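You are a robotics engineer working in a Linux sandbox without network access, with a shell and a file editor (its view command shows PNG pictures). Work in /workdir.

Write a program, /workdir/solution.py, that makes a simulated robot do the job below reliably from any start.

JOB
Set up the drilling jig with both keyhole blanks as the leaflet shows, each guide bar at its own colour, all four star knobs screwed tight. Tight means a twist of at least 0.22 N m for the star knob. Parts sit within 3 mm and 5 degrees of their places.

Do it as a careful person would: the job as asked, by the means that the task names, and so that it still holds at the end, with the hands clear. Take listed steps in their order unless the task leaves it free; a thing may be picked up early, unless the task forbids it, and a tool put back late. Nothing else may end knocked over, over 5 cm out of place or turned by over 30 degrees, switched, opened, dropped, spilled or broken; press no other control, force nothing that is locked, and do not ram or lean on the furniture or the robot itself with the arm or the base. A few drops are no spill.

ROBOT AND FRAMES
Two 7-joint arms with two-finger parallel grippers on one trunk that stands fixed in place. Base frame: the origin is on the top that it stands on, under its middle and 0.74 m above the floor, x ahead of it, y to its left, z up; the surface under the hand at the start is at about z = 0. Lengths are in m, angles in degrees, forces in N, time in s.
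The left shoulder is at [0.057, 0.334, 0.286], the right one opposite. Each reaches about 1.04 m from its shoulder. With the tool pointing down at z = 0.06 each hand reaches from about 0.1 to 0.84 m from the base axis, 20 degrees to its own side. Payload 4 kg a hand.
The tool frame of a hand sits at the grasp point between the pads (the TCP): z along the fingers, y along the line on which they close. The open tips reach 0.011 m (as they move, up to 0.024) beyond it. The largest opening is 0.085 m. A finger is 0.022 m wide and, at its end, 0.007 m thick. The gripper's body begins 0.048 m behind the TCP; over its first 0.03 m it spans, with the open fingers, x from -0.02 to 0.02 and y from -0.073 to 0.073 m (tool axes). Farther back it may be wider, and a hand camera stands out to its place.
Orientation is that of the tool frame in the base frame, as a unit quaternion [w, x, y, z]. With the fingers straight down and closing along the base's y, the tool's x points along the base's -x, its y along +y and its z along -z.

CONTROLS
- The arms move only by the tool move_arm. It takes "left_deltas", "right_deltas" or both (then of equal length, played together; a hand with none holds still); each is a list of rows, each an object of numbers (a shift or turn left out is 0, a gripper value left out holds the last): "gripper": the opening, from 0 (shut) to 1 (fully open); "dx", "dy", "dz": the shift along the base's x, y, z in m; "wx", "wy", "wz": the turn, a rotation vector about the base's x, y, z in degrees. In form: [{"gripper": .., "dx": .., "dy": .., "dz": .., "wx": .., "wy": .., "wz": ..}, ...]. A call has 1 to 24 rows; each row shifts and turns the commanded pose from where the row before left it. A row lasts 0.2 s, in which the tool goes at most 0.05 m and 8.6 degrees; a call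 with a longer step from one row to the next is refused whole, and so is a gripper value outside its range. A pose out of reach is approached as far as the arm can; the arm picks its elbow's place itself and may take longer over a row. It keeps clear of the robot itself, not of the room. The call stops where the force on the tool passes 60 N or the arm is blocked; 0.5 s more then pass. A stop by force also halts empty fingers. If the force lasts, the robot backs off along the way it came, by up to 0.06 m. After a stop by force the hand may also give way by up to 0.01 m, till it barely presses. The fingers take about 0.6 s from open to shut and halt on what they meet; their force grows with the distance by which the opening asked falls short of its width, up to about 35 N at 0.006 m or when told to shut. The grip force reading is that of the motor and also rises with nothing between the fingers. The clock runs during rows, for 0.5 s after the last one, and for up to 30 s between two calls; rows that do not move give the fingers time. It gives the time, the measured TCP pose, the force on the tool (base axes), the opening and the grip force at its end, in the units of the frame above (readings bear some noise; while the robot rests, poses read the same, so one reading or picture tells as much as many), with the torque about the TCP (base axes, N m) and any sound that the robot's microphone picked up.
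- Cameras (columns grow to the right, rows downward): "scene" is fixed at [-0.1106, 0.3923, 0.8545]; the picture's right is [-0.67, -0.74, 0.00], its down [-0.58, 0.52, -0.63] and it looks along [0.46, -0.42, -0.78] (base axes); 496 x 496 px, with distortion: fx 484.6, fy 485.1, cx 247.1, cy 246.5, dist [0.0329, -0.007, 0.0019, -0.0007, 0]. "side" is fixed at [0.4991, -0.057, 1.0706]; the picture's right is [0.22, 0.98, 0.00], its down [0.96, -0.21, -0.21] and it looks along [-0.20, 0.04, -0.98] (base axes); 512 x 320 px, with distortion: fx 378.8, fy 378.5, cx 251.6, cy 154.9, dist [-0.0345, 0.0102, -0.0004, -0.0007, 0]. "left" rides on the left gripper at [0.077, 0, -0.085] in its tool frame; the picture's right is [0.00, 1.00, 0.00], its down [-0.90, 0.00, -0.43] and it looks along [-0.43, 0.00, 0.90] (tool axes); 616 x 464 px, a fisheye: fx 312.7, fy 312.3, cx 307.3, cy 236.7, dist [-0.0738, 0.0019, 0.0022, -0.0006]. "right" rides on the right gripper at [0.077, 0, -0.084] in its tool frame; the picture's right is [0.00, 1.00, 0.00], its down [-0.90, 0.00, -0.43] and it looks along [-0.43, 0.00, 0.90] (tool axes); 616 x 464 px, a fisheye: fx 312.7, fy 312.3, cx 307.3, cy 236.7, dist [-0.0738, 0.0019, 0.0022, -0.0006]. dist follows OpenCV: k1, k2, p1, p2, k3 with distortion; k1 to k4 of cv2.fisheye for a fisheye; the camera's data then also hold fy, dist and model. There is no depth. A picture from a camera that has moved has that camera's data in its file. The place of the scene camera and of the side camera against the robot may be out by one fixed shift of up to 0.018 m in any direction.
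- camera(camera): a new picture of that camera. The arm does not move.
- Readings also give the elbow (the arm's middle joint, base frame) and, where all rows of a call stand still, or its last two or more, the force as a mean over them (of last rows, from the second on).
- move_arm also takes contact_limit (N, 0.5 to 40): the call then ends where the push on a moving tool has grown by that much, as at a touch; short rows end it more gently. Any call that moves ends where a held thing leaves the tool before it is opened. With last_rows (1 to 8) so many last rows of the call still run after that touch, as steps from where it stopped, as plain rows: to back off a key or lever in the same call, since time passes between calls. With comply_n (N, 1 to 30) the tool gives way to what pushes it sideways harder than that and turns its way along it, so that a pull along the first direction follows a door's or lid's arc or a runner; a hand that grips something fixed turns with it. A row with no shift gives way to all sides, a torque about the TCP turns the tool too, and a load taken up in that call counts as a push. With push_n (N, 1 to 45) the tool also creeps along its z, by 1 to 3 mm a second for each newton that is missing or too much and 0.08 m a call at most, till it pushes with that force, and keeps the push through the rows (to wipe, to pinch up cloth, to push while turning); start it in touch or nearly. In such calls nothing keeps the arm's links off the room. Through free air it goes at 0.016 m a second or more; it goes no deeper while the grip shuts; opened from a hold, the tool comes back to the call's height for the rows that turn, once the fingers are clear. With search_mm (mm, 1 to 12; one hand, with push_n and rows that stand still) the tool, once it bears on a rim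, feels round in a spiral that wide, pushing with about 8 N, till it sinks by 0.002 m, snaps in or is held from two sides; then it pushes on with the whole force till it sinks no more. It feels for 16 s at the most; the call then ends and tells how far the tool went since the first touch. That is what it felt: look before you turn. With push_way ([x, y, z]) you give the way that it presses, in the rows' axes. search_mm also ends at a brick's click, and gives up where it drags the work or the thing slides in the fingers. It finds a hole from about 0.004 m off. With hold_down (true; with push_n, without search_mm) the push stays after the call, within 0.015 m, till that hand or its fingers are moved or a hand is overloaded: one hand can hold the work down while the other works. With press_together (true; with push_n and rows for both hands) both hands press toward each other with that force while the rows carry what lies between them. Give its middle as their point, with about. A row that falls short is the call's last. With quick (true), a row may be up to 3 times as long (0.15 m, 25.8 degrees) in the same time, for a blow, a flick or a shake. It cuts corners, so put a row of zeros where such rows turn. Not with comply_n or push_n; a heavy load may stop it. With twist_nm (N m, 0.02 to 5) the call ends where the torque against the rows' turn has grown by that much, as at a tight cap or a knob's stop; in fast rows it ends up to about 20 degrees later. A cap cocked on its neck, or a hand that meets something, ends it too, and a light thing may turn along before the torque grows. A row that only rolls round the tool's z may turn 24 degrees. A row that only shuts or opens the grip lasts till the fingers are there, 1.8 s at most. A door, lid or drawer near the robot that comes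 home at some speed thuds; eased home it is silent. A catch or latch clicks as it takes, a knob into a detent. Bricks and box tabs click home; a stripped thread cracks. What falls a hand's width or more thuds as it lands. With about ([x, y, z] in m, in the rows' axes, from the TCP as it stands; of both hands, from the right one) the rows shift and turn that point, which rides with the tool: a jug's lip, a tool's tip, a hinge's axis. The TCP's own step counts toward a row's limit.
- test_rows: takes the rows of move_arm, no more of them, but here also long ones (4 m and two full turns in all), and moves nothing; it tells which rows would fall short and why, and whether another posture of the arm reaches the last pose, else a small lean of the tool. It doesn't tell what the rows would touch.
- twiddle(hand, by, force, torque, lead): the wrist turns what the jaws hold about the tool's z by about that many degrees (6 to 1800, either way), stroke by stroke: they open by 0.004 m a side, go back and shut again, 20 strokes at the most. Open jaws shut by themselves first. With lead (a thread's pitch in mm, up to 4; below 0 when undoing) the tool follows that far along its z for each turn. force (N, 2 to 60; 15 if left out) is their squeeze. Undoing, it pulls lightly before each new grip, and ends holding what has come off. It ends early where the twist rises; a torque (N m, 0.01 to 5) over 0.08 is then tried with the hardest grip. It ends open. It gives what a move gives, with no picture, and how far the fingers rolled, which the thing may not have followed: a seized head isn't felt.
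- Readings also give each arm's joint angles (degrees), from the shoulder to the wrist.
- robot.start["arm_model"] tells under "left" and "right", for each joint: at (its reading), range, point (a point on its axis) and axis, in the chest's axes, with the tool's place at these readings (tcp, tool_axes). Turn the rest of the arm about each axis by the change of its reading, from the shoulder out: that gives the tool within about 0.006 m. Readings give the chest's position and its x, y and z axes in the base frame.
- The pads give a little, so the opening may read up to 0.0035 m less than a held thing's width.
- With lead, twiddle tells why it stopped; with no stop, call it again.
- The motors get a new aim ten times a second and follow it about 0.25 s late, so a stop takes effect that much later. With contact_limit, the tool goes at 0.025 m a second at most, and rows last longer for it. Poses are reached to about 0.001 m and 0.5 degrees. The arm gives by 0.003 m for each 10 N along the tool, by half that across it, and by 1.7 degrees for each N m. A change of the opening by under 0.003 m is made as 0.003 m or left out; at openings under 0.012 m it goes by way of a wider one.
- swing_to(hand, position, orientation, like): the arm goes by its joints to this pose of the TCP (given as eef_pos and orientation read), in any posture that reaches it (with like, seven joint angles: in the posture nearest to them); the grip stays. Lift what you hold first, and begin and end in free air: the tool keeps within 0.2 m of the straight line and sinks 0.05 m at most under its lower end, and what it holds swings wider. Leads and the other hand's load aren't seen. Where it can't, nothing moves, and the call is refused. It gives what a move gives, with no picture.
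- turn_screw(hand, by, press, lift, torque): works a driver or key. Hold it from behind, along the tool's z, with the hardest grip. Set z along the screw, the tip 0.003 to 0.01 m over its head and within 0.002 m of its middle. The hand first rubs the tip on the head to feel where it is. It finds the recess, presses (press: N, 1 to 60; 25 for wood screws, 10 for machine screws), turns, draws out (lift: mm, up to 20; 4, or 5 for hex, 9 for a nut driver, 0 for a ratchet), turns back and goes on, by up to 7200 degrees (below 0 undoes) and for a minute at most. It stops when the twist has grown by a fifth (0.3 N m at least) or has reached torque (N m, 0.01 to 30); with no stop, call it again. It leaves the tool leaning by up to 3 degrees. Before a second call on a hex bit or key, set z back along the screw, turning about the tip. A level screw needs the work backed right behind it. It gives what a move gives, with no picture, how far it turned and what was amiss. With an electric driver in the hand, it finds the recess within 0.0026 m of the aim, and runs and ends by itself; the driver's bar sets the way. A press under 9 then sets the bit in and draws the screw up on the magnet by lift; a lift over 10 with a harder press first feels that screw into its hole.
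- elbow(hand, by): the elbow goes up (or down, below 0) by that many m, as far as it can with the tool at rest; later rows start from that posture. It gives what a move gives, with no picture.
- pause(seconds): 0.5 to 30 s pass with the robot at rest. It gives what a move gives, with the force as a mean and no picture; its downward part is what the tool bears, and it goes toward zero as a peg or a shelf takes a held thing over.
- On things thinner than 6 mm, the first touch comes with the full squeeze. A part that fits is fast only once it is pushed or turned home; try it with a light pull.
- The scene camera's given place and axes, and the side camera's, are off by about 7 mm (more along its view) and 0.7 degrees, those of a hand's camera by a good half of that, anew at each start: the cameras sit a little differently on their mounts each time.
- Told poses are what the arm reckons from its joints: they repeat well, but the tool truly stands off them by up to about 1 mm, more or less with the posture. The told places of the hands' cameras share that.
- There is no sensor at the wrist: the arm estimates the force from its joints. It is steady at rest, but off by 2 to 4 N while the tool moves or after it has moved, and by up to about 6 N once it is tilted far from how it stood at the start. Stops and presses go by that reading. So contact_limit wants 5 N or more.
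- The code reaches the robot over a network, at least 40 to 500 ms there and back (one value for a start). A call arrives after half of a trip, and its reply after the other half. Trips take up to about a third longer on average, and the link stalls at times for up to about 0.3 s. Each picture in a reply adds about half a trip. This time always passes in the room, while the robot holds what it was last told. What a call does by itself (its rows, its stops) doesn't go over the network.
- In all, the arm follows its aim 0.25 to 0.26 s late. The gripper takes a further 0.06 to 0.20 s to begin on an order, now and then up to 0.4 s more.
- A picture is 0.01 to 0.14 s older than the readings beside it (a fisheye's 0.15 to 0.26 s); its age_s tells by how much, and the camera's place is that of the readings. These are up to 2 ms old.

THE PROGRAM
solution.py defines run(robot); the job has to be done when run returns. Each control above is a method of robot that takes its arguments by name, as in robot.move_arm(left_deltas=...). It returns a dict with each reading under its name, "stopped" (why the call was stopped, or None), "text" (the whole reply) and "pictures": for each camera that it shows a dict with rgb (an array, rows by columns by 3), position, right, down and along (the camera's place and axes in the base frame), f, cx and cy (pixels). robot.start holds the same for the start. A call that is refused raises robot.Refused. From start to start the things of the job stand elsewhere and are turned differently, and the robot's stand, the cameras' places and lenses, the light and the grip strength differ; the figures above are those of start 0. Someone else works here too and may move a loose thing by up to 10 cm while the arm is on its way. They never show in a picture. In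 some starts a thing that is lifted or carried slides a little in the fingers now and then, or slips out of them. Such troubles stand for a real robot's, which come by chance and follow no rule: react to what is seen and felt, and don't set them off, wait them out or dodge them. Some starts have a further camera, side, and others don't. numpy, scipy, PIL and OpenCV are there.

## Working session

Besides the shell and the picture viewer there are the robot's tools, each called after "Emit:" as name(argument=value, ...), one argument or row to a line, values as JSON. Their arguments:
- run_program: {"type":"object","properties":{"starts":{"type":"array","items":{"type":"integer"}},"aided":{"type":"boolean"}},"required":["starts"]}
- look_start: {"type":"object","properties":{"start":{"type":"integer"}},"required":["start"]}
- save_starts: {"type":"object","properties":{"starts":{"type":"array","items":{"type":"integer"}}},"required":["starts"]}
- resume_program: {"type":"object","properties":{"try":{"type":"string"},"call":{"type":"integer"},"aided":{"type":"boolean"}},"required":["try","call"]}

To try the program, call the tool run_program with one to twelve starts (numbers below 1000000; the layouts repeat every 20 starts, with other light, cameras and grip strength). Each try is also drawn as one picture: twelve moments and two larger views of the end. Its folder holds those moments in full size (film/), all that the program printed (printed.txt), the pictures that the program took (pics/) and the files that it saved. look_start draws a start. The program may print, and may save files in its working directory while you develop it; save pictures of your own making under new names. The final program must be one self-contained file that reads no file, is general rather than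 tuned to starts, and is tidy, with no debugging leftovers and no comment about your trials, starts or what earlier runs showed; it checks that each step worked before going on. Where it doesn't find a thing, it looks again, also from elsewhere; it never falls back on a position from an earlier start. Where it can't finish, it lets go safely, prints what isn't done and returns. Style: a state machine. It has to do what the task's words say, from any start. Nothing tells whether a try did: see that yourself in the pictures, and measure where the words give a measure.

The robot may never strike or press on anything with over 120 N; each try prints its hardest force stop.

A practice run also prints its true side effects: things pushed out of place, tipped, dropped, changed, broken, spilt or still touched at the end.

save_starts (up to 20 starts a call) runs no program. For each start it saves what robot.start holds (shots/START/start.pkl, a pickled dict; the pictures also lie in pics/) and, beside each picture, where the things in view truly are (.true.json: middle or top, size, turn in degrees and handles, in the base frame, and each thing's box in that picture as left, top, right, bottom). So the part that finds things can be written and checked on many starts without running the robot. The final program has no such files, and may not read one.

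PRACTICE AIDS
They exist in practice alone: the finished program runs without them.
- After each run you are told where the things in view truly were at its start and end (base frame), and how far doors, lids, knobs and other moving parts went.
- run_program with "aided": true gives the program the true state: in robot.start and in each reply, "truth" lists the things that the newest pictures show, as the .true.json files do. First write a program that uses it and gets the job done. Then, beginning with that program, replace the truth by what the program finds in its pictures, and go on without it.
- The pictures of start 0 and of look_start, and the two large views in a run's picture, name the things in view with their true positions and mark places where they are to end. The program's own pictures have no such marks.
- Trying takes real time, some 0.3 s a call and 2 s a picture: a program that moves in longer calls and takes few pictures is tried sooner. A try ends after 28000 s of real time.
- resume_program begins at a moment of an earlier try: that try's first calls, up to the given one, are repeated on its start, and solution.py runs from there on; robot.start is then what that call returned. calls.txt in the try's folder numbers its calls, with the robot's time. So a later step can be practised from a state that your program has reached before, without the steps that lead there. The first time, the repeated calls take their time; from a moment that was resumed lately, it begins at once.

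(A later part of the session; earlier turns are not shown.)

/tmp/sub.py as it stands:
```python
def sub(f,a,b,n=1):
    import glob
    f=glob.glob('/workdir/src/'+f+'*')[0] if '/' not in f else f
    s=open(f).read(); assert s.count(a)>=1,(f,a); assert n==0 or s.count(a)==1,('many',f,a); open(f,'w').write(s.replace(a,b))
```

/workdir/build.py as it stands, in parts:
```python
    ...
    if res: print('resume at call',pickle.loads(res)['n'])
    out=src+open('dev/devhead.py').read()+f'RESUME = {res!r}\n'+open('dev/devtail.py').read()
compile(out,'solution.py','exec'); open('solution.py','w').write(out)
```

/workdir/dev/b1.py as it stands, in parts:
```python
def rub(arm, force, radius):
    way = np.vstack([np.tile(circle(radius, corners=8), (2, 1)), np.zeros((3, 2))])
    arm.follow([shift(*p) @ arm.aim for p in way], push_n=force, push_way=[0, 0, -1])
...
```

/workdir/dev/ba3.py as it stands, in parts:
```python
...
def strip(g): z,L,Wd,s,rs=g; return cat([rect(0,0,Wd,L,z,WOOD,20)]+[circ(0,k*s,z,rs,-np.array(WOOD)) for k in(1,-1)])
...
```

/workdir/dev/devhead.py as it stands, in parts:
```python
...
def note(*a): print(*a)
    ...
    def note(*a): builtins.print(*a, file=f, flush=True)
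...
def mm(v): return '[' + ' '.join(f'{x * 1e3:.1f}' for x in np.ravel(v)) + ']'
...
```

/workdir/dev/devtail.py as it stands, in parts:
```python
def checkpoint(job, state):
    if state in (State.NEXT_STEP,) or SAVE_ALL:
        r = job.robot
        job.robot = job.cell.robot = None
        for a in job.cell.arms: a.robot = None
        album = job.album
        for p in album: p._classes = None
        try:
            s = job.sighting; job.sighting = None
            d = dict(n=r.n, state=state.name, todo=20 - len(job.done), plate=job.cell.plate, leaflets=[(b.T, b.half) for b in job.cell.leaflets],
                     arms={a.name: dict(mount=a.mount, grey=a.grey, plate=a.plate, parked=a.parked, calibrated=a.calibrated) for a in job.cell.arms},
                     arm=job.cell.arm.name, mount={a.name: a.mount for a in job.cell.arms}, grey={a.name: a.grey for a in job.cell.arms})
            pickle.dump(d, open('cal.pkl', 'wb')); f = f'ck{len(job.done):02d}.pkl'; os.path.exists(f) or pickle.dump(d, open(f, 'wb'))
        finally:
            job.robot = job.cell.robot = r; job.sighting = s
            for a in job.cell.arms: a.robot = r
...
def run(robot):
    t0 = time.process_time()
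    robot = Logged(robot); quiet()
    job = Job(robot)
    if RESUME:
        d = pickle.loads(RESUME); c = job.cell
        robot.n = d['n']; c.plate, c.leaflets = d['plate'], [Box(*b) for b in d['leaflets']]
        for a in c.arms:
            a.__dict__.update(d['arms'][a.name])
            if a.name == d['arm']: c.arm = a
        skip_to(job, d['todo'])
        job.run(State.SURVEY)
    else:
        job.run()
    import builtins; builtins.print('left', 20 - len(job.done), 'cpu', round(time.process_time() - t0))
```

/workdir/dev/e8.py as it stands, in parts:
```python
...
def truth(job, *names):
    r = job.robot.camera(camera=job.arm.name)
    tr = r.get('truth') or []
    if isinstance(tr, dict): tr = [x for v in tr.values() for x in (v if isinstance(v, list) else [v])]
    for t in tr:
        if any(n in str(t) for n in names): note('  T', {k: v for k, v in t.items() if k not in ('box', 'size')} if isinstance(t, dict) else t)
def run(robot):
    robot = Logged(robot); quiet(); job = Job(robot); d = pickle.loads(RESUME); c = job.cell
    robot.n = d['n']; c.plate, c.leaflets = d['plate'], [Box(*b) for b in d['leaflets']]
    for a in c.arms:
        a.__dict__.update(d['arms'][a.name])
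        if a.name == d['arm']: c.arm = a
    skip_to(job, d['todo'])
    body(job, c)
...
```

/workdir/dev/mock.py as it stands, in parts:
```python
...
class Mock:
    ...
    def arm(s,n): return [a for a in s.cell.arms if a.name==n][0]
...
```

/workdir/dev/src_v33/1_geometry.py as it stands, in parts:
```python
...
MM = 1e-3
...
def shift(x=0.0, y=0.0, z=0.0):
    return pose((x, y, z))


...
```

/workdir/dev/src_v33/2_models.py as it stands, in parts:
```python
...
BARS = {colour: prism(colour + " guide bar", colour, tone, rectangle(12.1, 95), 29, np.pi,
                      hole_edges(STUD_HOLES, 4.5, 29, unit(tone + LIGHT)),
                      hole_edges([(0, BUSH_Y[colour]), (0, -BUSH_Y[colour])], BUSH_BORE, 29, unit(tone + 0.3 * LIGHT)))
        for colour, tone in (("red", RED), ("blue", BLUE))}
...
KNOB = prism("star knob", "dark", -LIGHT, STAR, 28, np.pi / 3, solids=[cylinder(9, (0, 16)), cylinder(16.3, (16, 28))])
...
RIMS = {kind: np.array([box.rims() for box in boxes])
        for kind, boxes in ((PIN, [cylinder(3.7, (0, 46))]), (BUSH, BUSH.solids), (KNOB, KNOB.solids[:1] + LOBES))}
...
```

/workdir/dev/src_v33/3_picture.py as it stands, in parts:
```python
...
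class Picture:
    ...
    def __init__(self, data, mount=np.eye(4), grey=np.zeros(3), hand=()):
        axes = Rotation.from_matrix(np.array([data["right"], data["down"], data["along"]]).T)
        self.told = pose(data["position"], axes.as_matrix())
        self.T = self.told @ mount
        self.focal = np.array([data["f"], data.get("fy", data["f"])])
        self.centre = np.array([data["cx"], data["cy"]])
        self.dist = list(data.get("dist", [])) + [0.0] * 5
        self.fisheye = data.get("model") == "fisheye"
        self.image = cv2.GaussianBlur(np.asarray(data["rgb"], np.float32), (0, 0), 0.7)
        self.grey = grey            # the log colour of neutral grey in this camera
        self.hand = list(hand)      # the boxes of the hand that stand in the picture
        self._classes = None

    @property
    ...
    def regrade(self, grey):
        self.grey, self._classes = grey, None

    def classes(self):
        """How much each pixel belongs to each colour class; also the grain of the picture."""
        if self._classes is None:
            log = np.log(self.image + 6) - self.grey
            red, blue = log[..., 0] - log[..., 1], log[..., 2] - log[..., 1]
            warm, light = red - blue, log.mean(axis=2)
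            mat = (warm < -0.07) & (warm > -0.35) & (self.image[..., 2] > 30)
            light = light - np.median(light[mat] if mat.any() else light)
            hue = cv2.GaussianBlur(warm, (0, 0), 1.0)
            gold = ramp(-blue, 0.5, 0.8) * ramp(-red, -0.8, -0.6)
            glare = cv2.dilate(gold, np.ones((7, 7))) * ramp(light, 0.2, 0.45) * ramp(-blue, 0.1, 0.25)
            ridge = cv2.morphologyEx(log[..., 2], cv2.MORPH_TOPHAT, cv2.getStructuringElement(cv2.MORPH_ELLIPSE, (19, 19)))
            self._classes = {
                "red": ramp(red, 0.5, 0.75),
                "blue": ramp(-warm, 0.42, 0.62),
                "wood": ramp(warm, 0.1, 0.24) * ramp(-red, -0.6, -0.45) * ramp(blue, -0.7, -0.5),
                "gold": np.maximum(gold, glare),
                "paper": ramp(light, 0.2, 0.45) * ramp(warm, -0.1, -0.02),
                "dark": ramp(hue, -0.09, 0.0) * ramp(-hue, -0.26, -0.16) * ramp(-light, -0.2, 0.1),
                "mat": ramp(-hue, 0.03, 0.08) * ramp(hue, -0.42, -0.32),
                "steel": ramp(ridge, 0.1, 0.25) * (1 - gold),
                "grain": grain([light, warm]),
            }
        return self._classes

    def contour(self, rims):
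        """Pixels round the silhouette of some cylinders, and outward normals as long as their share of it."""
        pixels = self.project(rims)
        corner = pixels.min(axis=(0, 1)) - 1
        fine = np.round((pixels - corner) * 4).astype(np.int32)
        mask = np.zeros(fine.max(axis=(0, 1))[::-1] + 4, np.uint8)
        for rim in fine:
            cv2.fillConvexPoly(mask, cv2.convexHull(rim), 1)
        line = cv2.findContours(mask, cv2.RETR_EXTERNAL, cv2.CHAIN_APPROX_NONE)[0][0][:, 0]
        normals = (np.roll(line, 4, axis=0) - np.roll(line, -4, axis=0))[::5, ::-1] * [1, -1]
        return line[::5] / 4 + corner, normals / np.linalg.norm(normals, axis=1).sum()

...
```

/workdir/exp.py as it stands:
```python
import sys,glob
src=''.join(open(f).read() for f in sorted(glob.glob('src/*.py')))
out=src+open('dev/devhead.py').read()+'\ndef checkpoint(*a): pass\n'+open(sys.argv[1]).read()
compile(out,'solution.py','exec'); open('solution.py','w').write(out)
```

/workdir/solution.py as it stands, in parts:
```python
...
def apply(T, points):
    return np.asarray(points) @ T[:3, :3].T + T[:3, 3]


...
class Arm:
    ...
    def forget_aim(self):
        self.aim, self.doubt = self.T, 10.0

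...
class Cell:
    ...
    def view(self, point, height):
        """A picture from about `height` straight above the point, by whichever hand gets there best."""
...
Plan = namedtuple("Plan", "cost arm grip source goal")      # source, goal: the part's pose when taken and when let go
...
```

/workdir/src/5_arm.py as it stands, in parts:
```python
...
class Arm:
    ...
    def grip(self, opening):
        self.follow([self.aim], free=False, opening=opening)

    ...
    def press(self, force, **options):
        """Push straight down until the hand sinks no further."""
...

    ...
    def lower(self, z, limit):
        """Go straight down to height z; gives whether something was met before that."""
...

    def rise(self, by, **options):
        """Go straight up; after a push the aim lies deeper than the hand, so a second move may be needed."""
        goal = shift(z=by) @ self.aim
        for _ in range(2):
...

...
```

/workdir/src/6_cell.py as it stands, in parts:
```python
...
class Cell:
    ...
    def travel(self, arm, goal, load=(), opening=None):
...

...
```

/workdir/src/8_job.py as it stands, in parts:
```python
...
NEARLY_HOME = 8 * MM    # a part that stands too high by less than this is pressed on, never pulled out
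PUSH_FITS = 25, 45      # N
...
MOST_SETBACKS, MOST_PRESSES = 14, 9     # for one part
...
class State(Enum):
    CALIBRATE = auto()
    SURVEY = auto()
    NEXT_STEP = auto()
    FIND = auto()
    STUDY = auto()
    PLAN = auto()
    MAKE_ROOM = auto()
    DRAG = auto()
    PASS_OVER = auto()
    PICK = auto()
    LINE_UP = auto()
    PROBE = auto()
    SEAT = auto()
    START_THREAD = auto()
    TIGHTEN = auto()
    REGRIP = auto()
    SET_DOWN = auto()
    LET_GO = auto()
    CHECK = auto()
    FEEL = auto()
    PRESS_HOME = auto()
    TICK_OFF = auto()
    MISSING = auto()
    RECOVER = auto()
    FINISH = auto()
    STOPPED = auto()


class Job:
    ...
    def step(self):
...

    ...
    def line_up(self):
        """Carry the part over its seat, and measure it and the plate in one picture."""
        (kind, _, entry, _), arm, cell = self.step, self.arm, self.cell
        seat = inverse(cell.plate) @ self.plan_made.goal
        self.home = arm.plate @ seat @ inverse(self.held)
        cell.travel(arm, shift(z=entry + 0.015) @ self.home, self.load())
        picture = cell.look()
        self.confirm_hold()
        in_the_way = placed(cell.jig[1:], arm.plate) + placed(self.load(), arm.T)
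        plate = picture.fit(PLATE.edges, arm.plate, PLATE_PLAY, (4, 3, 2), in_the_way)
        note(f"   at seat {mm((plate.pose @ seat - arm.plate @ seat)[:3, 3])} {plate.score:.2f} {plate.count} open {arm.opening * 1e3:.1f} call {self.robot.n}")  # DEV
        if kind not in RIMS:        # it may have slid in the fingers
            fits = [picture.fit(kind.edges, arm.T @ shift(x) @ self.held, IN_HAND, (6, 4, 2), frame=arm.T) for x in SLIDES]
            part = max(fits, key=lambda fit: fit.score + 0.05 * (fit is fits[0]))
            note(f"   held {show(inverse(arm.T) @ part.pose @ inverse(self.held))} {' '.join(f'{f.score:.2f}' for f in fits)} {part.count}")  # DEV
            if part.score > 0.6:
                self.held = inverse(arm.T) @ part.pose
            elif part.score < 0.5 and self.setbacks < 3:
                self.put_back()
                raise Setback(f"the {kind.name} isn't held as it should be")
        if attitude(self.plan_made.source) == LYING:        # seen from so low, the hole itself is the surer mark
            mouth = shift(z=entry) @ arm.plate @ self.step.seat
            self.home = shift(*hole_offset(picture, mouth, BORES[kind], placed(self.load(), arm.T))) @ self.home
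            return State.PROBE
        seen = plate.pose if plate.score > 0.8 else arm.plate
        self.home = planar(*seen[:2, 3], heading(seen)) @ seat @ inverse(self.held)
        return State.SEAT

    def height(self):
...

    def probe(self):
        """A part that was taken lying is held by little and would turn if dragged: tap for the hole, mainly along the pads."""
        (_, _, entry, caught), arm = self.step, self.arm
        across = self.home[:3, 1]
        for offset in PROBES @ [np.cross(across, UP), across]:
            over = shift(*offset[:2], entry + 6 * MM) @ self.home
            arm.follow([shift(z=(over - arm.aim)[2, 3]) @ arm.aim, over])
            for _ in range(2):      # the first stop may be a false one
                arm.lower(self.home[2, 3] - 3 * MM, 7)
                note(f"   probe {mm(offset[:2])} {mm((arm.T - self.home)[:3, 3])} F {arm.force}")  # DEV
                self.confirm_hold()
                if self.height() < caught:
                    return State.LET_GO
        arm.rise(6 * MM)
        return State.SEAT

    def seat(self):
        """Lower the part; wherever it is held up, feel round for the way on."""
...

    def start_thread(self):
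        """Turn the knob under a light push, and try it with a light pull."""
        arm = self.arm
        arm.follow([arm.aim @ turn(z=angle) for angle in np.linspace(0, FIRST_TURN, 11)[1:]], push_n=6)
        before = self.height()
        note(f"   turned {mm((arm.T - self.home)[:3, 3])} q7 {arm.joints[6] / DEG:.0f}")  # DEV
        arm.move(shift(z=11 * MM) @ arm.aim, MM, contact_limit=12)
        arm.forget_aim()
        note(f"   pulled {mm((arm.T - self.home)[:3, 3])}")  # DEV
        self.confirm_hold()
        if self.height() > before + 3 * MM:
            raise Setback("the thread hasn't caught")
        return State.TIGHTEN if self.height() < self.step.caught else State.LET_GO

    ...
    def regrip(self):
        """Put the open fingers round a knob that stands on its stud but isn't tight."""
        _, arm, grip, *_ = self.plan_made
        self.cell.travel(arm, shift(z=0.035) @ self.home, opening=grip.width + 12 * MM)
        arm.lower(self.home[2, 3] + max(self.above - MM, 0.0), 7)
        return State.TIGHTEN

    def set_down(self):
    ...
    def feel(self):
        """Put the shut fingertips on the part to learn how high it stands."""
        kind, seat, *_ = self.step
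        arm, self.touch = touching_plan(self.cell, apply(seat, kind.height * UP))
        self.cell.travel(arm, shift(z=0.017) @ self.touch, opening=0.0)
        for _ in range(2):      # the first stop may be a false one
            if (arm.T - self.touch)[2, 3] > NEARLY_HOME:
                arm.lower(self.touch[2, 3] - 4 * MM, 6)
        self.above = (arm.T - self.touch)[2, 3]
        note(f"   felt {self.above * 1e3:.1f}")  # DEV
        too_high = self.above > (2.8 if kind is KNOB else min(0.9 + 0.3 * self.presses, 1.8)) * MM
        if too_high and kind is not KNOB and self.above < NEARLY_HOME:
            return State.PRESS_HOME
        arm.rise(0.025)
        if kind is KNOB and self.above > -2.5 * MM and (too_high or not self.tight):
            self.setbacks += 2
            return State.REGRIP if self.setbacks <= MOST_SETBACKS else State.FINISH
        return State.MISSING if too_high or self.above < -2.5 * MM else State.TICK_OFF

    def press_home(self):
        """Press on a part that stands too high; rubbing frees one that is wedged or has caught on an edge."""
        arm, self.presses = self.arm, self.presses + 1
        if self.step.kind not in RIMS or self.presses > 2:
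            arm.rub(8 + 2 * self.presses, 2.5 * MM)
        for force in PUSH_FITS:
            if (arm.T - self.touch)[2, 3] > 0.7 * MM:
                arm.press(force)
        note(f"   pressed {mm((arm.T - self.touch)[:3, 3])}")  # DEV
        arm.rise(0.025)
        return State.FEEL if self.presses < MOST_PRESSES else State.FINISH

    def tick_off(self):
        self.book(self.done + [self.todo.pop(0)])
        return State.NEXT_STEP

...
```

```bash
cd /workdir; cp -r src dev/src_v39; cat > /tmp/ed.py <<'EOF'
import sys; sys.path.insert(0,'dev')
from sub import sub
sub('8', "elif part.score < 0.5 and self.setbacks < 3:", "elif part.score < 0.5 - 0.1 * self.setbacks:")
sub('8', """    SEAT = auto()
""", """    SEAT = auto()
    WORK_HOME = auto()
""")
sub('8', """            if self.height() < caught:
                return State.LET_GO
            if 0 < attempt < 4:""", """            if self.height() < caught:
                return State.WORK_HOME if kind in BARS.values() and self.height() > 0 else State.LET_GO
            if 0 < attempt < 4:""")
sub('8', """    def start_thread(self):
""", """    def work_home(self):
        \"\"\"Rub and feel round with a guide bar that has caught on an edge just short of its seat.\"\"\"
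        self.arm.rub(8, (2 + self.presses % 3) * MM)
        note(f"   rubbed {mm((self.arm.T - self.home)[:3, 3])} F {self.arm.force}")  # DEV
        self.arm.press(12, search_mm=4)
        note(f"   worked {mm((self.arm.T - self.home)[:3, 3])} F {self.arm.force}")  # DEV
        return State.LET_GO

    def start_thread(self):
""")
sub('8', """        \"\"\"Put the open fingers round a knob that stands on its stud but isn't tight.\"\"\"
        _, arm, grip, *_ = self.plan_made
        self.cell.travel(arm, shift(z=0.035) @ self.home, opening=grip.width + 12 * MM)
        arm.lower(self.home[2, 3] + max(self.above - MM, 0.0), 7)
        return State.TIGHTEN
""", """        \"\"\"Put the fingers back round a knob that isn't tight, or a guide bar that stands too high.\"\"\"
        (_, arm, grip, *_), knob = self.plan_made, self.step.kind is KNOB
        self.cell.travel(arm, shift(z=0.035) @ self.home, opening=grip.width + (12 if knob else 7) * MM)
        arm.lower(self.home[2, 3] + max(self.above - MM, 0.0), 7)
        if knob:
            return State.TIGHTEN
        arm.grip(0.0)
        return State.WORK_HOME
""")
sub('8', """        if too_high and kind is not KNOB and self.above < NEARLY_HOME:
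            return State.PRESS_HOME
        arm.rise(0.025)
        if kind is KNOB and self.above > -2.5 * MM and (too_high or not self.tight):
            self.setbacks += 2
            return State.REGRIP if self.setbacks <= MOST_SETBACKS else State.FINISH
""", """        if too_high and kind is not KNOB and self.above < NEARLY_HOME:
            return State.PRESS_HOME
        arm.rise(0.025)
        if kind is KNOB and self.above > -2.5 * MM and (too_high or not self.tight):
            self.setbacks += 2
            return State.REGRIP if self.setbacks <= MOST_SETBACKS else State.FINISH
""")
sub('8', """        arm, self.presses = self.arm, self.presses + 1
        if self.step.kind not in RIMS or self.presses > 2:
            arm.rub(8 + 2 * self.presses, 2.5 * MM)
        for force in PUSH_FITS:
            if (arm.T - self.touch)[2, 3] > 0.7 * MM:
                arm.press(force)
        note(f"   pressed {mm((arm.T - self.touch)[:3, 3])}")  # DEV
        arm.rise(0.025)
        return State.FEEL if self.presses < MOST_PRESSES else State.FINISH
""", """        arm, self.presses = self.arm, self.presses + 1
        if self.step.kind not in RIMS and self.presses % 3:     # a guide bar is better worked in the fingers
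            arm.rise(0.025)
            return State.REGRIP
        if self.presses > 2:
            arm.rub(8 + 2 * self.presses, 2.5 * MM)
        for force in PUSH_FITS:
            if (arm.T - self.touch)[2, 3] > 0.7 * MM:
                arm.press(force)
        note(f"   pressed {mm((arm.T - self.touch)[:3, 3])}")  # DEV
        arm.rise(0.025)
        return State.FEEL if self.presses < MOST_PRESSES else State.FINISH
""")
s=open('src/3_picture.py').read()
s=s.replace("        self._classes = None\n","")
s=s.replace("        self.grey, self._classes = grey, None\n","        self.grey = grey\n        self.classes.cache_clear()\n")
a=s.index("    def classes(self):"); b=s.index("    def contour(")
body=s[a:b].split("\n")
new=["    @lru_cache(maxsize=4)",body[0],body[1]]+[l[4:] for l in body[3:] if l.strip() and "return self._classes" not in l]
s=s[:a]+"\n".join(new).replace("self._classes = {","return {")+"\n\n"+s[b:]
open('src/3_picture.py','w').write(s)
t=open('dev/devtail.py').read().replace("        album = job.album\n        for p in album: p._classes = None\n","")
t=t.replace("'cpu', round(time.process_time() - t0))","'cpu', round(time.process_time() - t0), 'MB', __import__('resource').getrusage(0).ru_maxrss // 1024)")
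open('dev/devtail.py','w').write(t)
EOF
python3 /tmp/ed.py; sed -n 72,106p src/3_picture.py; grep -n "_classes" src/* dev/dry.py dev/mock.py dev/lib.py; cat src/4*
```

```text
        return cv2.remap(image, pixels[..., 0], pixels[..., 1], cv2.INTER_LINEAR, borderMode=cv2.BORDER_REPLICATE)

    def colour_at(self, points):
        """The median log colour at those of the points that are in view."""
        pixels = self.project(points[self.shows(points)])
        return np.median(np.log(self.sample(self.image, pixels[None])[0] + 6), axis=0)

    def share(self, colour, points):
        return self.sample(self.classes()[colour], self.project(points)[None]).mean()

    def regrade(self, grey):
        self.grey = grey
        self.classes.cache_clear()

    @lru_cache(maxsize=4)
    def classes(self):
        """How much each pixel belongs to each colour class; also the grain of the picture."""
        log = np.log(self.image + 6) - self.grey
        red, blue = log[..., 0] - log[..., 1], log[..., 2] - log[..., 1]
        warm, light = red - blue, log.mean(axis=2)
        mat = (warm < -0.07) & (warm > -0.35) & (self.image[..., 2] > 30)
        light = light - np.median(light[mat] if mat.any() else light)
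        hue = cv2.GaussianBlur(warm, (0, 0), 1.0)
        gold = ramp(-blue, 0.5, 0.8) * ramp(-red, -0.8, -0.6)
        glare = cv2.dilate(gold, np.ones((7, 7))) * ramp(light, 0.2, 0.45) * ramp(-blue, 0.1, 0.25)
        ridge = cv2.morphologyEx(log[..., 2], cv2.MORPH_TOPHAT, cv2.getStructuringElement(cv2.MORPH_ELLIPSE, (19, 19)))
        return {
            "red": ramp(red, 0.5, 0.75),
            "blue": ramp(-warm, 0.42, 0.62),
            "wood": ramp(warm, 0.1, 0.24) * ramp(-red, -0.6, -0.45) * ramp(blue, -0.7, -0.5),
            "gold": np.maximum(gold, glare),
            "paper": ramp(light, 0.2, 0.45) * ramp(warm, -0.1, -0.02),
            "dark": ramp(hue, -0.09, 0.0) * ramp(-hue, -0.26, -0.16) * ramp(-light, -0.2, 0.1),
            "mat": ramp(-hue, 0.03, 0.08) * ramp(hue, -0.42, -0.32),
            "steel": ramp(ridge, 0.1, 0.25) * (1 - gold),

# ---------------------------------------------------------------- finding things

def spot_plate(picture, grid):
    """Scores and rough poses of the plate, from its red and blue patches."""
    *shares, seen = grid.lay(picture, PLATE_TOP * MM, *ROW)
    layers = [(signed(share, seen), [patch for c, patch in PATCHES if c == colour], [rectangle(45, 130, x)])
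              for share, (colour, x) in zip(shares, ROW.items())]
    return grid.peaks(*grid.match(layers, np.arange(0, 360, 5) * DEG), 0.35, 0.1)[:1]


def measure_plate(picture, near):
    """The plate's pose in a hand camera's picture, with no trust in the camera's mount."""
    for _, rough in spot_plate(picture, Grid(near[:2, 3], 0.22, 2 * MM)):
        fit = picture.fit(PLATE.edges, rough, [10 * MM] * 3 + [0.015, 0.015, 0.1], (14, 8, 4, 2, 2), placed(STUD_SOLIDS, rough))
        if fit.score > 0.55 and fit.count > 100:
            return fit.pose
    return None


def solve_mount(views):
    """The camera's true place on its mount, and the plate's pose, from pictures of the plate around the wrist's axis."""
    marks = [picture.find_edges(PLATE.edges, T, 2, placed(STUD_SOLIDS, T)) for picture, T in views]
    first = views[0][1]
    start = planar(*first[:2, 3], heading(first))
    spread = np.array([3 * MM] * 3 + [0.005] * 3 + [1, 1, 0.5 * MM, 0.0015, 0.0015, 1])

    def errors(step, softness):
        result = []
        for (picture, _), mark in zip(views, marks):
            picture.T = nudged(picture.told, step[:6])
            result.append(picture.misfit(mark, nudged(start, step[6:])))
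        result = np.concatenate(result)
        return np.r_[np.sign(result) * np.sqrt(np.log1p((result / softness) ** 2)) * softness, step / spread]

    step = np.zeros(12)
    for softness in (10, 2, 0.5):
        step = optimize.least_squares(errors, step, x_scale=MM, args=(softness,)).x
    return nudged(np.eye(4), step[:6]), nudged(start, step[6:]), np.median(np.abs(errors(step, 10)[:-12]))


def mosaic(pictures, points, colour, blockers=()):
    """How much of a colour the pictures show at each point, the steepest views counting most; 0 where none shows it."""
    total = weights = 1e-9
    for picture in pictures:
        weight = picture.shows(points, blockers) * unit(picture.eye - points)[..., 2] ** 8
        total = total + weight * picture.sample(picture.classes()[colour], picture.project(points))
        weights = weights + weight
    return (total - 1e-9) / weights


def find_leaflets(pictures, plate, blockers):
    """Boxes for the sheets that lean along the wall, from the white margins on which they stand."""
    xs, ys = np.arange(170, 290, 2.0), np.arange(-1000, 1000, 3.0)
    points = apply(plate, np.stack(np.meshgrid(xs, ys, [0], indexing="ij"), axis=-1)[:, :, 0] * MM)
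    paper, mat = (mosaic(pictures, points, colour, blockers) > 0.5 for colour in ("paper", "mat"))
    rows = ndimage.binary_opening(paper, np.ones((2, 4))).argmax(axis=0)
    feet = np.flatnonzero((rows > 6) & mat[rows - 6, np.arange(len(ys))])
    boxes = []
    for foot in np.split(feet, np.flatnonzero(np.diff(ys[feet]) > 150) + 1):
        if len(foot) > 25:
            slope, x = stats.siegelslopes(xs[rows[foot]], ys[foot])
            ends = ys[foot[np.abs(xs[rows[foot]] - x - slope * ys[foot]) < 10][[0, -1]]]
            unseen = max(0.0, LEAFLET_WIDTH - np.ptp(ends))     # an end that points away from the plate may be out of sight
            ends += [-1, 1] * (4 + unseen * (ends * [-1, 1] > 0))
            boxes.append(leaflet(plate @ planar((x - 3) * MM, 0, -slope), ends))
    return boxes


def spot(kind, picture, grid, screens, least, aloft):
    """Scores and rough poses of the things of a kind, best first; `aloft` ones may lie on top of other things."""
    outline, z, period = SMALL_MARKS.get(kind, (kind.outline, kind.height, kind.period))
    levels, hits = [RACK_TOP * MM * (kind is BLANK)], []
    if aloft and kind in RIMS:
        z = z + np.minimum(grid.heights(screens), HIGHEST_REST)
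    elif aloft:
        levels = np.arange(0, HIGHEST_REST, RACK_TOP * MM)
    for level in levels:
        share, seen = grid.lay(picture, level + z, kind.colour, blockers=screens)
        layers = [(signed(share, seen), [outline], [widened(outline, 7)])]
        peaks = grid.peaks(*grid.match(layers, np.arange(0, period or DEG, 4 * DEG)), least,
                           max(0.012, 0.9 * np.ptp(outline, axis=0).min() * MM))
        hits += [(score, shift(z=level) @ T) for score, T in peaks]
    return sorted(hits, key=lambda hit: -hit[0])


def likeness(kind, pictures, T, shifts=np.zeros((1, 3))):
    return np.mean([picture.likeness(kind, T, shifts) for picture in pictures], axis=0)


def settle(kind, pictures, T):
    """Move a small part from T until it fits the pictures best; its height and tilt change only where several ask for it."""
    shifts = Grid((0, 0), 5 * MM, 0.6 * MM).points(0.0).reshape(-1, 3)
    T = shift(*shifts[likeness(kind, pictures, T, shifts).argmax()]) @ T
    middle, hinge = shift(*middle_of(kind, T)), np.cross(UP, T[:3, 2])

    def moved(step):
        x, y, spin, z, tip = step * MM / [1, 1, kind.height / 2, 1, kind.height / 2]
        return shift(x, y, z) @ middle @ turn(z=spin) @ turn(*tip * hinge) @ inverse(middle) @ T

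    def gain(step):
        return likeness(kind, pictures, moved(step))[0] - np.minimum(0.025 * np.abs(step[3:]), 0.08).sum()

    axes, best = np.eye(5)[:5 if len(pictures) > 1 else 3], np.zeros(5)
    score = gain(best)
    for size in (1.5, 0.7, 0.3):
        for _ in range(6):
            before = score
            for move in np.vstack([axes, -axes]) * size:
                if (better := gain(best + move)) > score:
                    best, score = best + move, better
            if score == before:
                break
    return Fit(moved(best), float(score), len(pictures))


def distinct(kind, pictures, fit):
    """A fit's score, less what a long straight edge would give as well: a lying pin has to have ends."""
    if kind is not PIN or attitude(fit.pose) != LYING:
        return fit.score
    beyond = likeness(kind, pictures, fit.pose, np.outer([-0.5, 0.5], kind.height * fit.pose[:3, 2])).max()
    return min(fit.score, 2.5 * (fit.score - beyond))


def locate(kind, pictures, place, ground):
    """The pose near a place in which a small part fits the pictures best; it rests on the table, the ground boxes or wood."""
    grid, guesses = Grid(place, 0.014, 1.2 * MM), []
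    floor, shifts = grid.heights(ground).ravel(), (grid.points(0.0) - np.r_[place[:2], 0]).reshape(-1, 3)
    for level, tilt in itertools.product(np.unique(np.r_[floor[floor < HIGHEST_REST], WOOD_TOPS]), TILTS[kind]):
        doubts = np.where(floor > level + 2 * MM, 1, 0.07 * (floor < level - 2 * MM) + 0.04 * (tilt == LEANING))
        period = 2 * np.pi if tilt % 180 else kind.period or DEG
        poses = [planar(*place[:2], yaw, level) @ resting(kind, tilt) for yaw in np.arange(0, period, 5 * MM / kind.height)]
        if doubts.min() < 1:
            scores = np.array([likeness(kind, pictures, T, shifts) - doubts for T in poses])
            i, j = np.unravel_index(scores.argmax(), scores.shape)
            guesses.append((scores[i, j], doubts[j], shift(*shifts[j]) @ poses[i]))
            if len(pictures) == 1 and scores[i, j] > 0.8:       # one picture can tell no more than that
                break
    fits = [(settle(kind, pictures, T), doubt) for _, doubt, T in sorted(guesses, key=lambda guess: -guess[0])[:4]]
    return max((fit._replace(score=distinct(kind, pictures, fit) - doubt) for fit, doubt in fits),
               key=lambda fit: (fit.score > least_fit(kind, fit.pose), fit.score), default=Fit(pose(place), 0.0, 0))


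def measure(kind, picture, T, within, blockers=()):
    """The exact pose of a large thing that rests at most about `within` from T."""
    reach = round(np.clip(within * picture.focal[0] / np.linalg.norm(T[:3, 3] - picture.eye), 4, 9))
    return picture.fit(kind.edges, T, [within, within, 0.6 * MM, 0.002, 0.002, 0.1], (reach, 4, 2, 2), blockers)


def measure_askew(kind, picture, T, blockers):
    """The same for one whose height and tilt aren't known; so much freedom counts against the fit."""
    spread = [6 * MM, 6 * MM, 8 * MM, 0.1, 0.1 if kind is BLANK else 0.01, 0.1]
    fit = picture.fit(kind.edges, T, spread, (12, 9, 6, 4, 2, 2), blockers)
    return fit._replace(score=fit.score - 0.06)


def hole_offset(picture, T, radius, blockers):
    """How far the mouth of a hole lies from T; nothing if too little of it shows."""
    fit = picture.fit(hole_edges([(0, 0)], radius, 0), T, [1.5 * MM] * 2 + [1e-5] * 4, (5, 3, 2), blockers)
    note(f"   hole {mm((fit.pose - T)[:3, 3])} {fit.score:.2f} {fit.count}")  # DEV
    return (fit.pose - T)[:3, 3] * (fit.score > 0.6)


def find_pins(picture, block):
    """The pins that stand in the block: their tops are not wooden."""
    poses = [block @ shift(x * MM, y * MM, PIN_FOOT * MM) for x, y in PIN_SEATS]
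    return [T for T in poses if shows_pin(picture, T)]


def shows_pin(picture, T):
    top = apply(T, np.c_[circle(1.5 * MM, corners=8), np.full(8, PIN.height)])
    return picture.shows(top).all() and picture.share("wood", top) < 0.5


def least_fit(kind, T):
    """The score that a find must reach; on top of other things, much looks a little like a small part."""
    return max(LEAST_FIT[kind], 0.68 * (level_of(kind, T) > 2 * MM)) if kind in RIMS else 0.6


def examine(kind, picture, place, screens, within, aloft=False):
    """The exact poses of the loose things of a kind that a close picture shows round a place, the likeliest first."""
    here = pose(place)
    grid = Grid(place, within + 0.02, MM) if kind in RIMS else Grid(place, within + 0.07, 2 * MM)
    hits = [T for _, T in spot(kind, picture, grid, screens, LEAST_PATCH.get(kind, 0.5), aloft)[:8]]
    if kind in RIMS:    # a pin on end shows no bright bar, and much else does: there the place and the best match come first
        hits = [here] + hits if kind is PIN else sorted(hits, key=lambda T: apart(T, here))
        fits = (locate(kind, [picture], T[:3, 3], screens) for T in hits)
    else:
        hits += [T @ turn(z=np.pi) for T in hits]
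        fits = [measure(kind, picture, T, 6 * MM, screens) for T in hits]
        fits += [measure_askew(kind, picture, T, screens) for T in hits if aloft]
        fits = sorted((fit for fit in fits if fit.count > 0.25 * len(kind.edges.points)
                       and clearance(apply(fit.pose, [(kind.height - 4.5 * MM) * UP]), screens) > 0),
                      key=lambda fit: apart(fit.pose, here) - 0.3 * fit.score)
    for fit in fits:
        if (kind is not KNOB or within > 0.1) and fit.score > 0.55 and (kind in RIMS or fit is fits[0]): note(f"   {kind.name} {show(fit.pose)} {fit.score:.2f} {fit.count}")  # DEV
        if fit.score > least_fit(kind, fit.pose):
            yield fit.pose


class Clutter:
    """Low things on the table: for each sort, where on a grid they stand and how high they are."""

    def __init__(self, grid, sorts):
        self.grid = grid
        self.sorts = [((ndimage.distance_transform_edt(~np.pad(taken, 1, constant_values=True)) - 0.5) * grid.pitch, top)
                      for taken, top in sorts]

    def distances(self, points):
        """The least distance from the points to each sort of thing."""
        index = ((points[:, :2] - self.grid.corner) / self.grid.pitch + 1).T
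        return [np.hypot(np.maximum(ndimage.map_coordinates(gaps, index, order=1, mode="nearest"), 0),
                         np.maximum(points[:, 2] - top, 0)).min() for gaps, top in self.sorts]


# Colour class: two heights between which such things have upright sides, and their top.
CLUTTER_HEIGHTS = {"wood": (1, 10, 19), "red": (20, 29, 29), "blue": (20, 29, 29), "gold": (8, 15, 21)}


def clutter_round(picture, centre, known, level=0.0):
    """The coloured things round a place, other than those in the `known` boxes, and what the picture doesn't show.

    A `level` above the table is that of the wood on which something lies there.
    """
    grid, known = Grid(centre, 0.2, 1.25 * MM), [box.grown(MM) for box in known]
    sorts = [(~picture.shows(grid.points(0.01)), LOW_THINGS)]
    for colour, (low, high, top) in CLUTTER_HEIGHTS.items():
        laid = [grid.lay(picture, z * MM, colour, blockers=known) for z in (low, high)]
        taken = np.all([(share > 0.5) & seen for share, seen in laid], axis=0)
        sorts.append((ndimage.binary_opening(taken, np.ones((3, 3))), level if colour == "wood" and level > 5 * MM else top * MM))
    return Clutter(grid, sorts)


def not_bare(picture, known):
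    """All that a picture doesn't show to be bare mat."""
    grid = Grid(picture.eye, 0.3, 2.5 * MM)
    mat, seen = grid.lay(picture, 0.0, "mat", blockers=known)
    return Clutter(grid, [(ndimage.binary_opening(mat < 0.5, np.ones((2, 2))) | ~seen, LOW_THINGS)])
```

```bash
cd /workdir; grep -n "namedtuple" src/7*; cat > dev/b3.py <<'EOF'
def body(job, c):
    import types
    arm = c.arm; arm.forget_aim(); top = arm.T; job.home = shift(z=0.0735 - top[2, 3]) @ top
    job.plan_made = Plan(0, arm, types.SimpleNamespace(width=0.0242), None, None)
    job.todo = job.todo[:1]; job.surveys = 1; job.unchecked = True
    note(job.step.kind.name)
    job.run(State.CHECK)
    c.view(apply(c.plate, [0.047, 0.0, 0]), 0.25); truth(job, 'bar', 'blank')
EOF
python3 dev/mk8.py 039_start147 10 437 right dev/b3.py; python3 exp.py dev/e8.py; cat dev/mk8.py; tail -32 solution.py | cut -c1-200
```

```text
5:Grip = namedtuple("Grip", "tool width gap cost")            # tool: in the part's frame; gap: the room beside each pad
6:Plan = namedtuple("Plan", "cost arm grip source goal")      # source, goal: the part's pose when taken and when let go
7:Sighting = namedtuple("Sighting", "pose clutter neighbours")
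# mk8.py RUN CK CALL ARM BODYFILE: an experiment with the calibration of a checkpoint
import sys,pickle
run,ck,call,arm,body=sys.argv[1:6]
d=pickle.load(open(f'runs/{run}/ck{ck}.pkl','rb')); d['n']=int(call); d['arm']=arm
for k,a in d['arms'].items(): a['parked']= k!=arm
open('dev/e8.py','w').write(f'''RESUME = {pickle.dumps(d)!r}
def truth(job, *names):
    r = job.robot.camera(camera=job.arm.name)
    tr = r.get('truth') or []
    if isinstance(tr, dict): tr = [x for v in tr.values() for x in (v if isinstance(v, list) else [v])]
    for t in tr:
        if any(n in str(t) for n in names): note('  T', {{k: v for k, v in t.items() if k not in ('box', 'size')}} if isinstance(t, dict) else t)
def run(robot):
    robot = Logged(robot); quiet(); job = Job(robot); d = pickle.loads(RESUME); c = job.cell
    robot.n = d['n']; c.plate, c.leaflets = d['plate'], [Box(*b) for b in d['leaflets']]
    for a in c.arms:
        a.__dict__.update(d['arms'][a.name])
        if a.name == d['arm']: c.arm = a
    skip_to(job, d['todo'])
    body(job, c)
'''+open(body).read())
                print(s.n, f"t={r['clock']}", name, d, '->', mm(r[h + '_eef_pos']), 'F', r[h + '_wrist_force'], 'M', r[h + '_ft_torque'], 'open', r[h + '_opening'], 'q', r[h + '_joint angles'], extra,
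            elif name == 'camera': print(s.n, 'camera', h, file=s.f, flush=True)
            return r
        return call
def skip_to(job, left):
    while len(job.done) < 20 - left or (job.todo and any(job.step is o for o in job.done) and len(job.done) not in (6, 16)):
        s = job.todo.pop(0); job.book([o for o in job.done if o is not s] + [s])

def checkpoint(*a): pass
RESUME = b'\x80\x04\x95\xd3\x05\x00\x00\x00\x00\x00\x00}\x94(\x8c\x01n\x94M\xb5\x01\x8c\x05state\x94\x8c\tNEXT_STEP\x94\x8c\x04todo\x94K\n\x8c\x05plate\x94\x8c\x16numpy._core.multiarray\x94\x8c\x0c_re
def truth(job, *names):
    r = job.robot.camera(camera=job.arm.name)
    tr = r.get('truth') or []
    if isinstance(tr, dict): tr = [x for v in tr.values() for x in (v if isinstance(v, list) else [v])]
    for t in tr:
        if any(n in str(t) for n in names): note('  T', {k: v for k, v in t.items() if k not in ('box', 'size')} if isinstance(t, dict) else t)
def run(robot):
    robot = Logged(robot); quiet(); job = Job(robot); d = pickle.loads(RESUME); c = job.cell
    robot.n = d['n']; c.plate, c.leaflets = d['plate'], [Box(*b) for b in d['leaflets']]
    for a in c.arms:
        a.__dict__.update(d['arms'][a.name])
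        if a.name == d['arm']: c.arm = a
    skip_to(job, d['todo'])
    body(job, c)
def body(job, c):
    import types
    arm = c.arm; arm.forget_aim(); top = arm.T; job.home = shift(z=0.0735 - top[2, 3]) @ top
    job.plan_made = Plan(0, arm, types.SimpleNamespace(width=0.0242), None, None)
    job.todo = job.todo[:1]; job.surveys = 1; job.unchecked = True
    note(job.step.kind.name)
    job.run(State.CHECK)
    c.view(apply(c.plate, [0.047, 0.0, 0]), 0.25); truth(job, 'bar', 'blank')
```

Emit:
resume_program(
  try="runs/039_start147",
  call=437,
  aided=true,
)

```text
start 147: the program ran to its end; ended at 900 s after 28 calls; force stops 0; side effects: none; picture: runs/042_start147/film.png
truly, at the start (base frame, m): locating pin middle [0.462, 0.011, 0.028], turned -90.0 degrees; locating pin middle [0.462, -0.025, 0.028], turned -90.0 degrees; locating pin middle [0.462, -0.061, 0.028], turned -90.0 degrees; locating pin middle [0.498, 0.011, 0.028], turned -90.0 degrees; locating pin middle [0.498, -0.025, 0.028], turned -90.0 degrees; locating pin middle [0.498, -0.061, 0.028], turned -90.0 degrees; backing strip middle [0.071, -0.231, 0.005], turned -179.0 degrees; keyhole blank middle [0.3, 0.083, 0.023], turned -90.0 degrees; blue guide bar middle [0.333, -0.345, 0.014], turned -91.0 degrees; drill bush middle [0.409, 0.054, 0.011], turned -124.0 degrees; drill bush middle [0.379, -0.462, 0.011], turned -28.0 degrees; backing strip middle [0.238, -0.384, 0.005], turned -72.0 degrees; keyhole blank middle [0.3, 0.207, 0.023], turned 90.0 degrees; red guide bar middle [0.391, -0.331, 0.014], turned -90.0 degrees; drill bush middle [0.514, -0.252, 0.008], turned -1.0 degrees; drill bush middle [0.177, -0.089, 0.011], turned 72.0 degrees
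truly, at the end (base frame, m): locating pin middle [0.242, -0.11, 0.028], turned -74.0 degrees; locating pin middle [0.244, -0.155, 0.028], turned -60.0 degrees; locating pin middle [0.386, -0.167, 0.028], turned -76.0 degrees; locating pin middle [0.386, -0.053, 0.028], turned -90.0 degrees; locating pin middle [0.386, -0.11, 0.028], turned -91.0 degrees; locating pin middle [0.244, -0.065, 0.028], turned -60.0 degrees; backing strip middle [0.361, -0.11, 0.023], turned 90.0 degrees; keyhole blank middle [0.315, -0.11, 0.033], turned -90.0 degrees; blue guide bar middle [0.333, -0.345, 0.014], turned -91.0 degrees; drill bush middle [0.409, 0.054, 0.011], turned -124.0 degrees; drill bush middle [0.379, -0.462, 0.011], turned -28.0 degrees; backing strip middle [0.268, -0.111, 0.023], turned -90.0 degrees; keyhole blank middle [0.315, -0.11, 0.042], turned -90.0 degrees; red guide bar middle [0.361, -0.109, 0.043], turned -91.0 degrees; drill bush middle [0.514, -0.252, 0.008], turned -1.0 degrees; drill bush middle [0.177, -0.089, 0.011], turned 72.0 degrees
```

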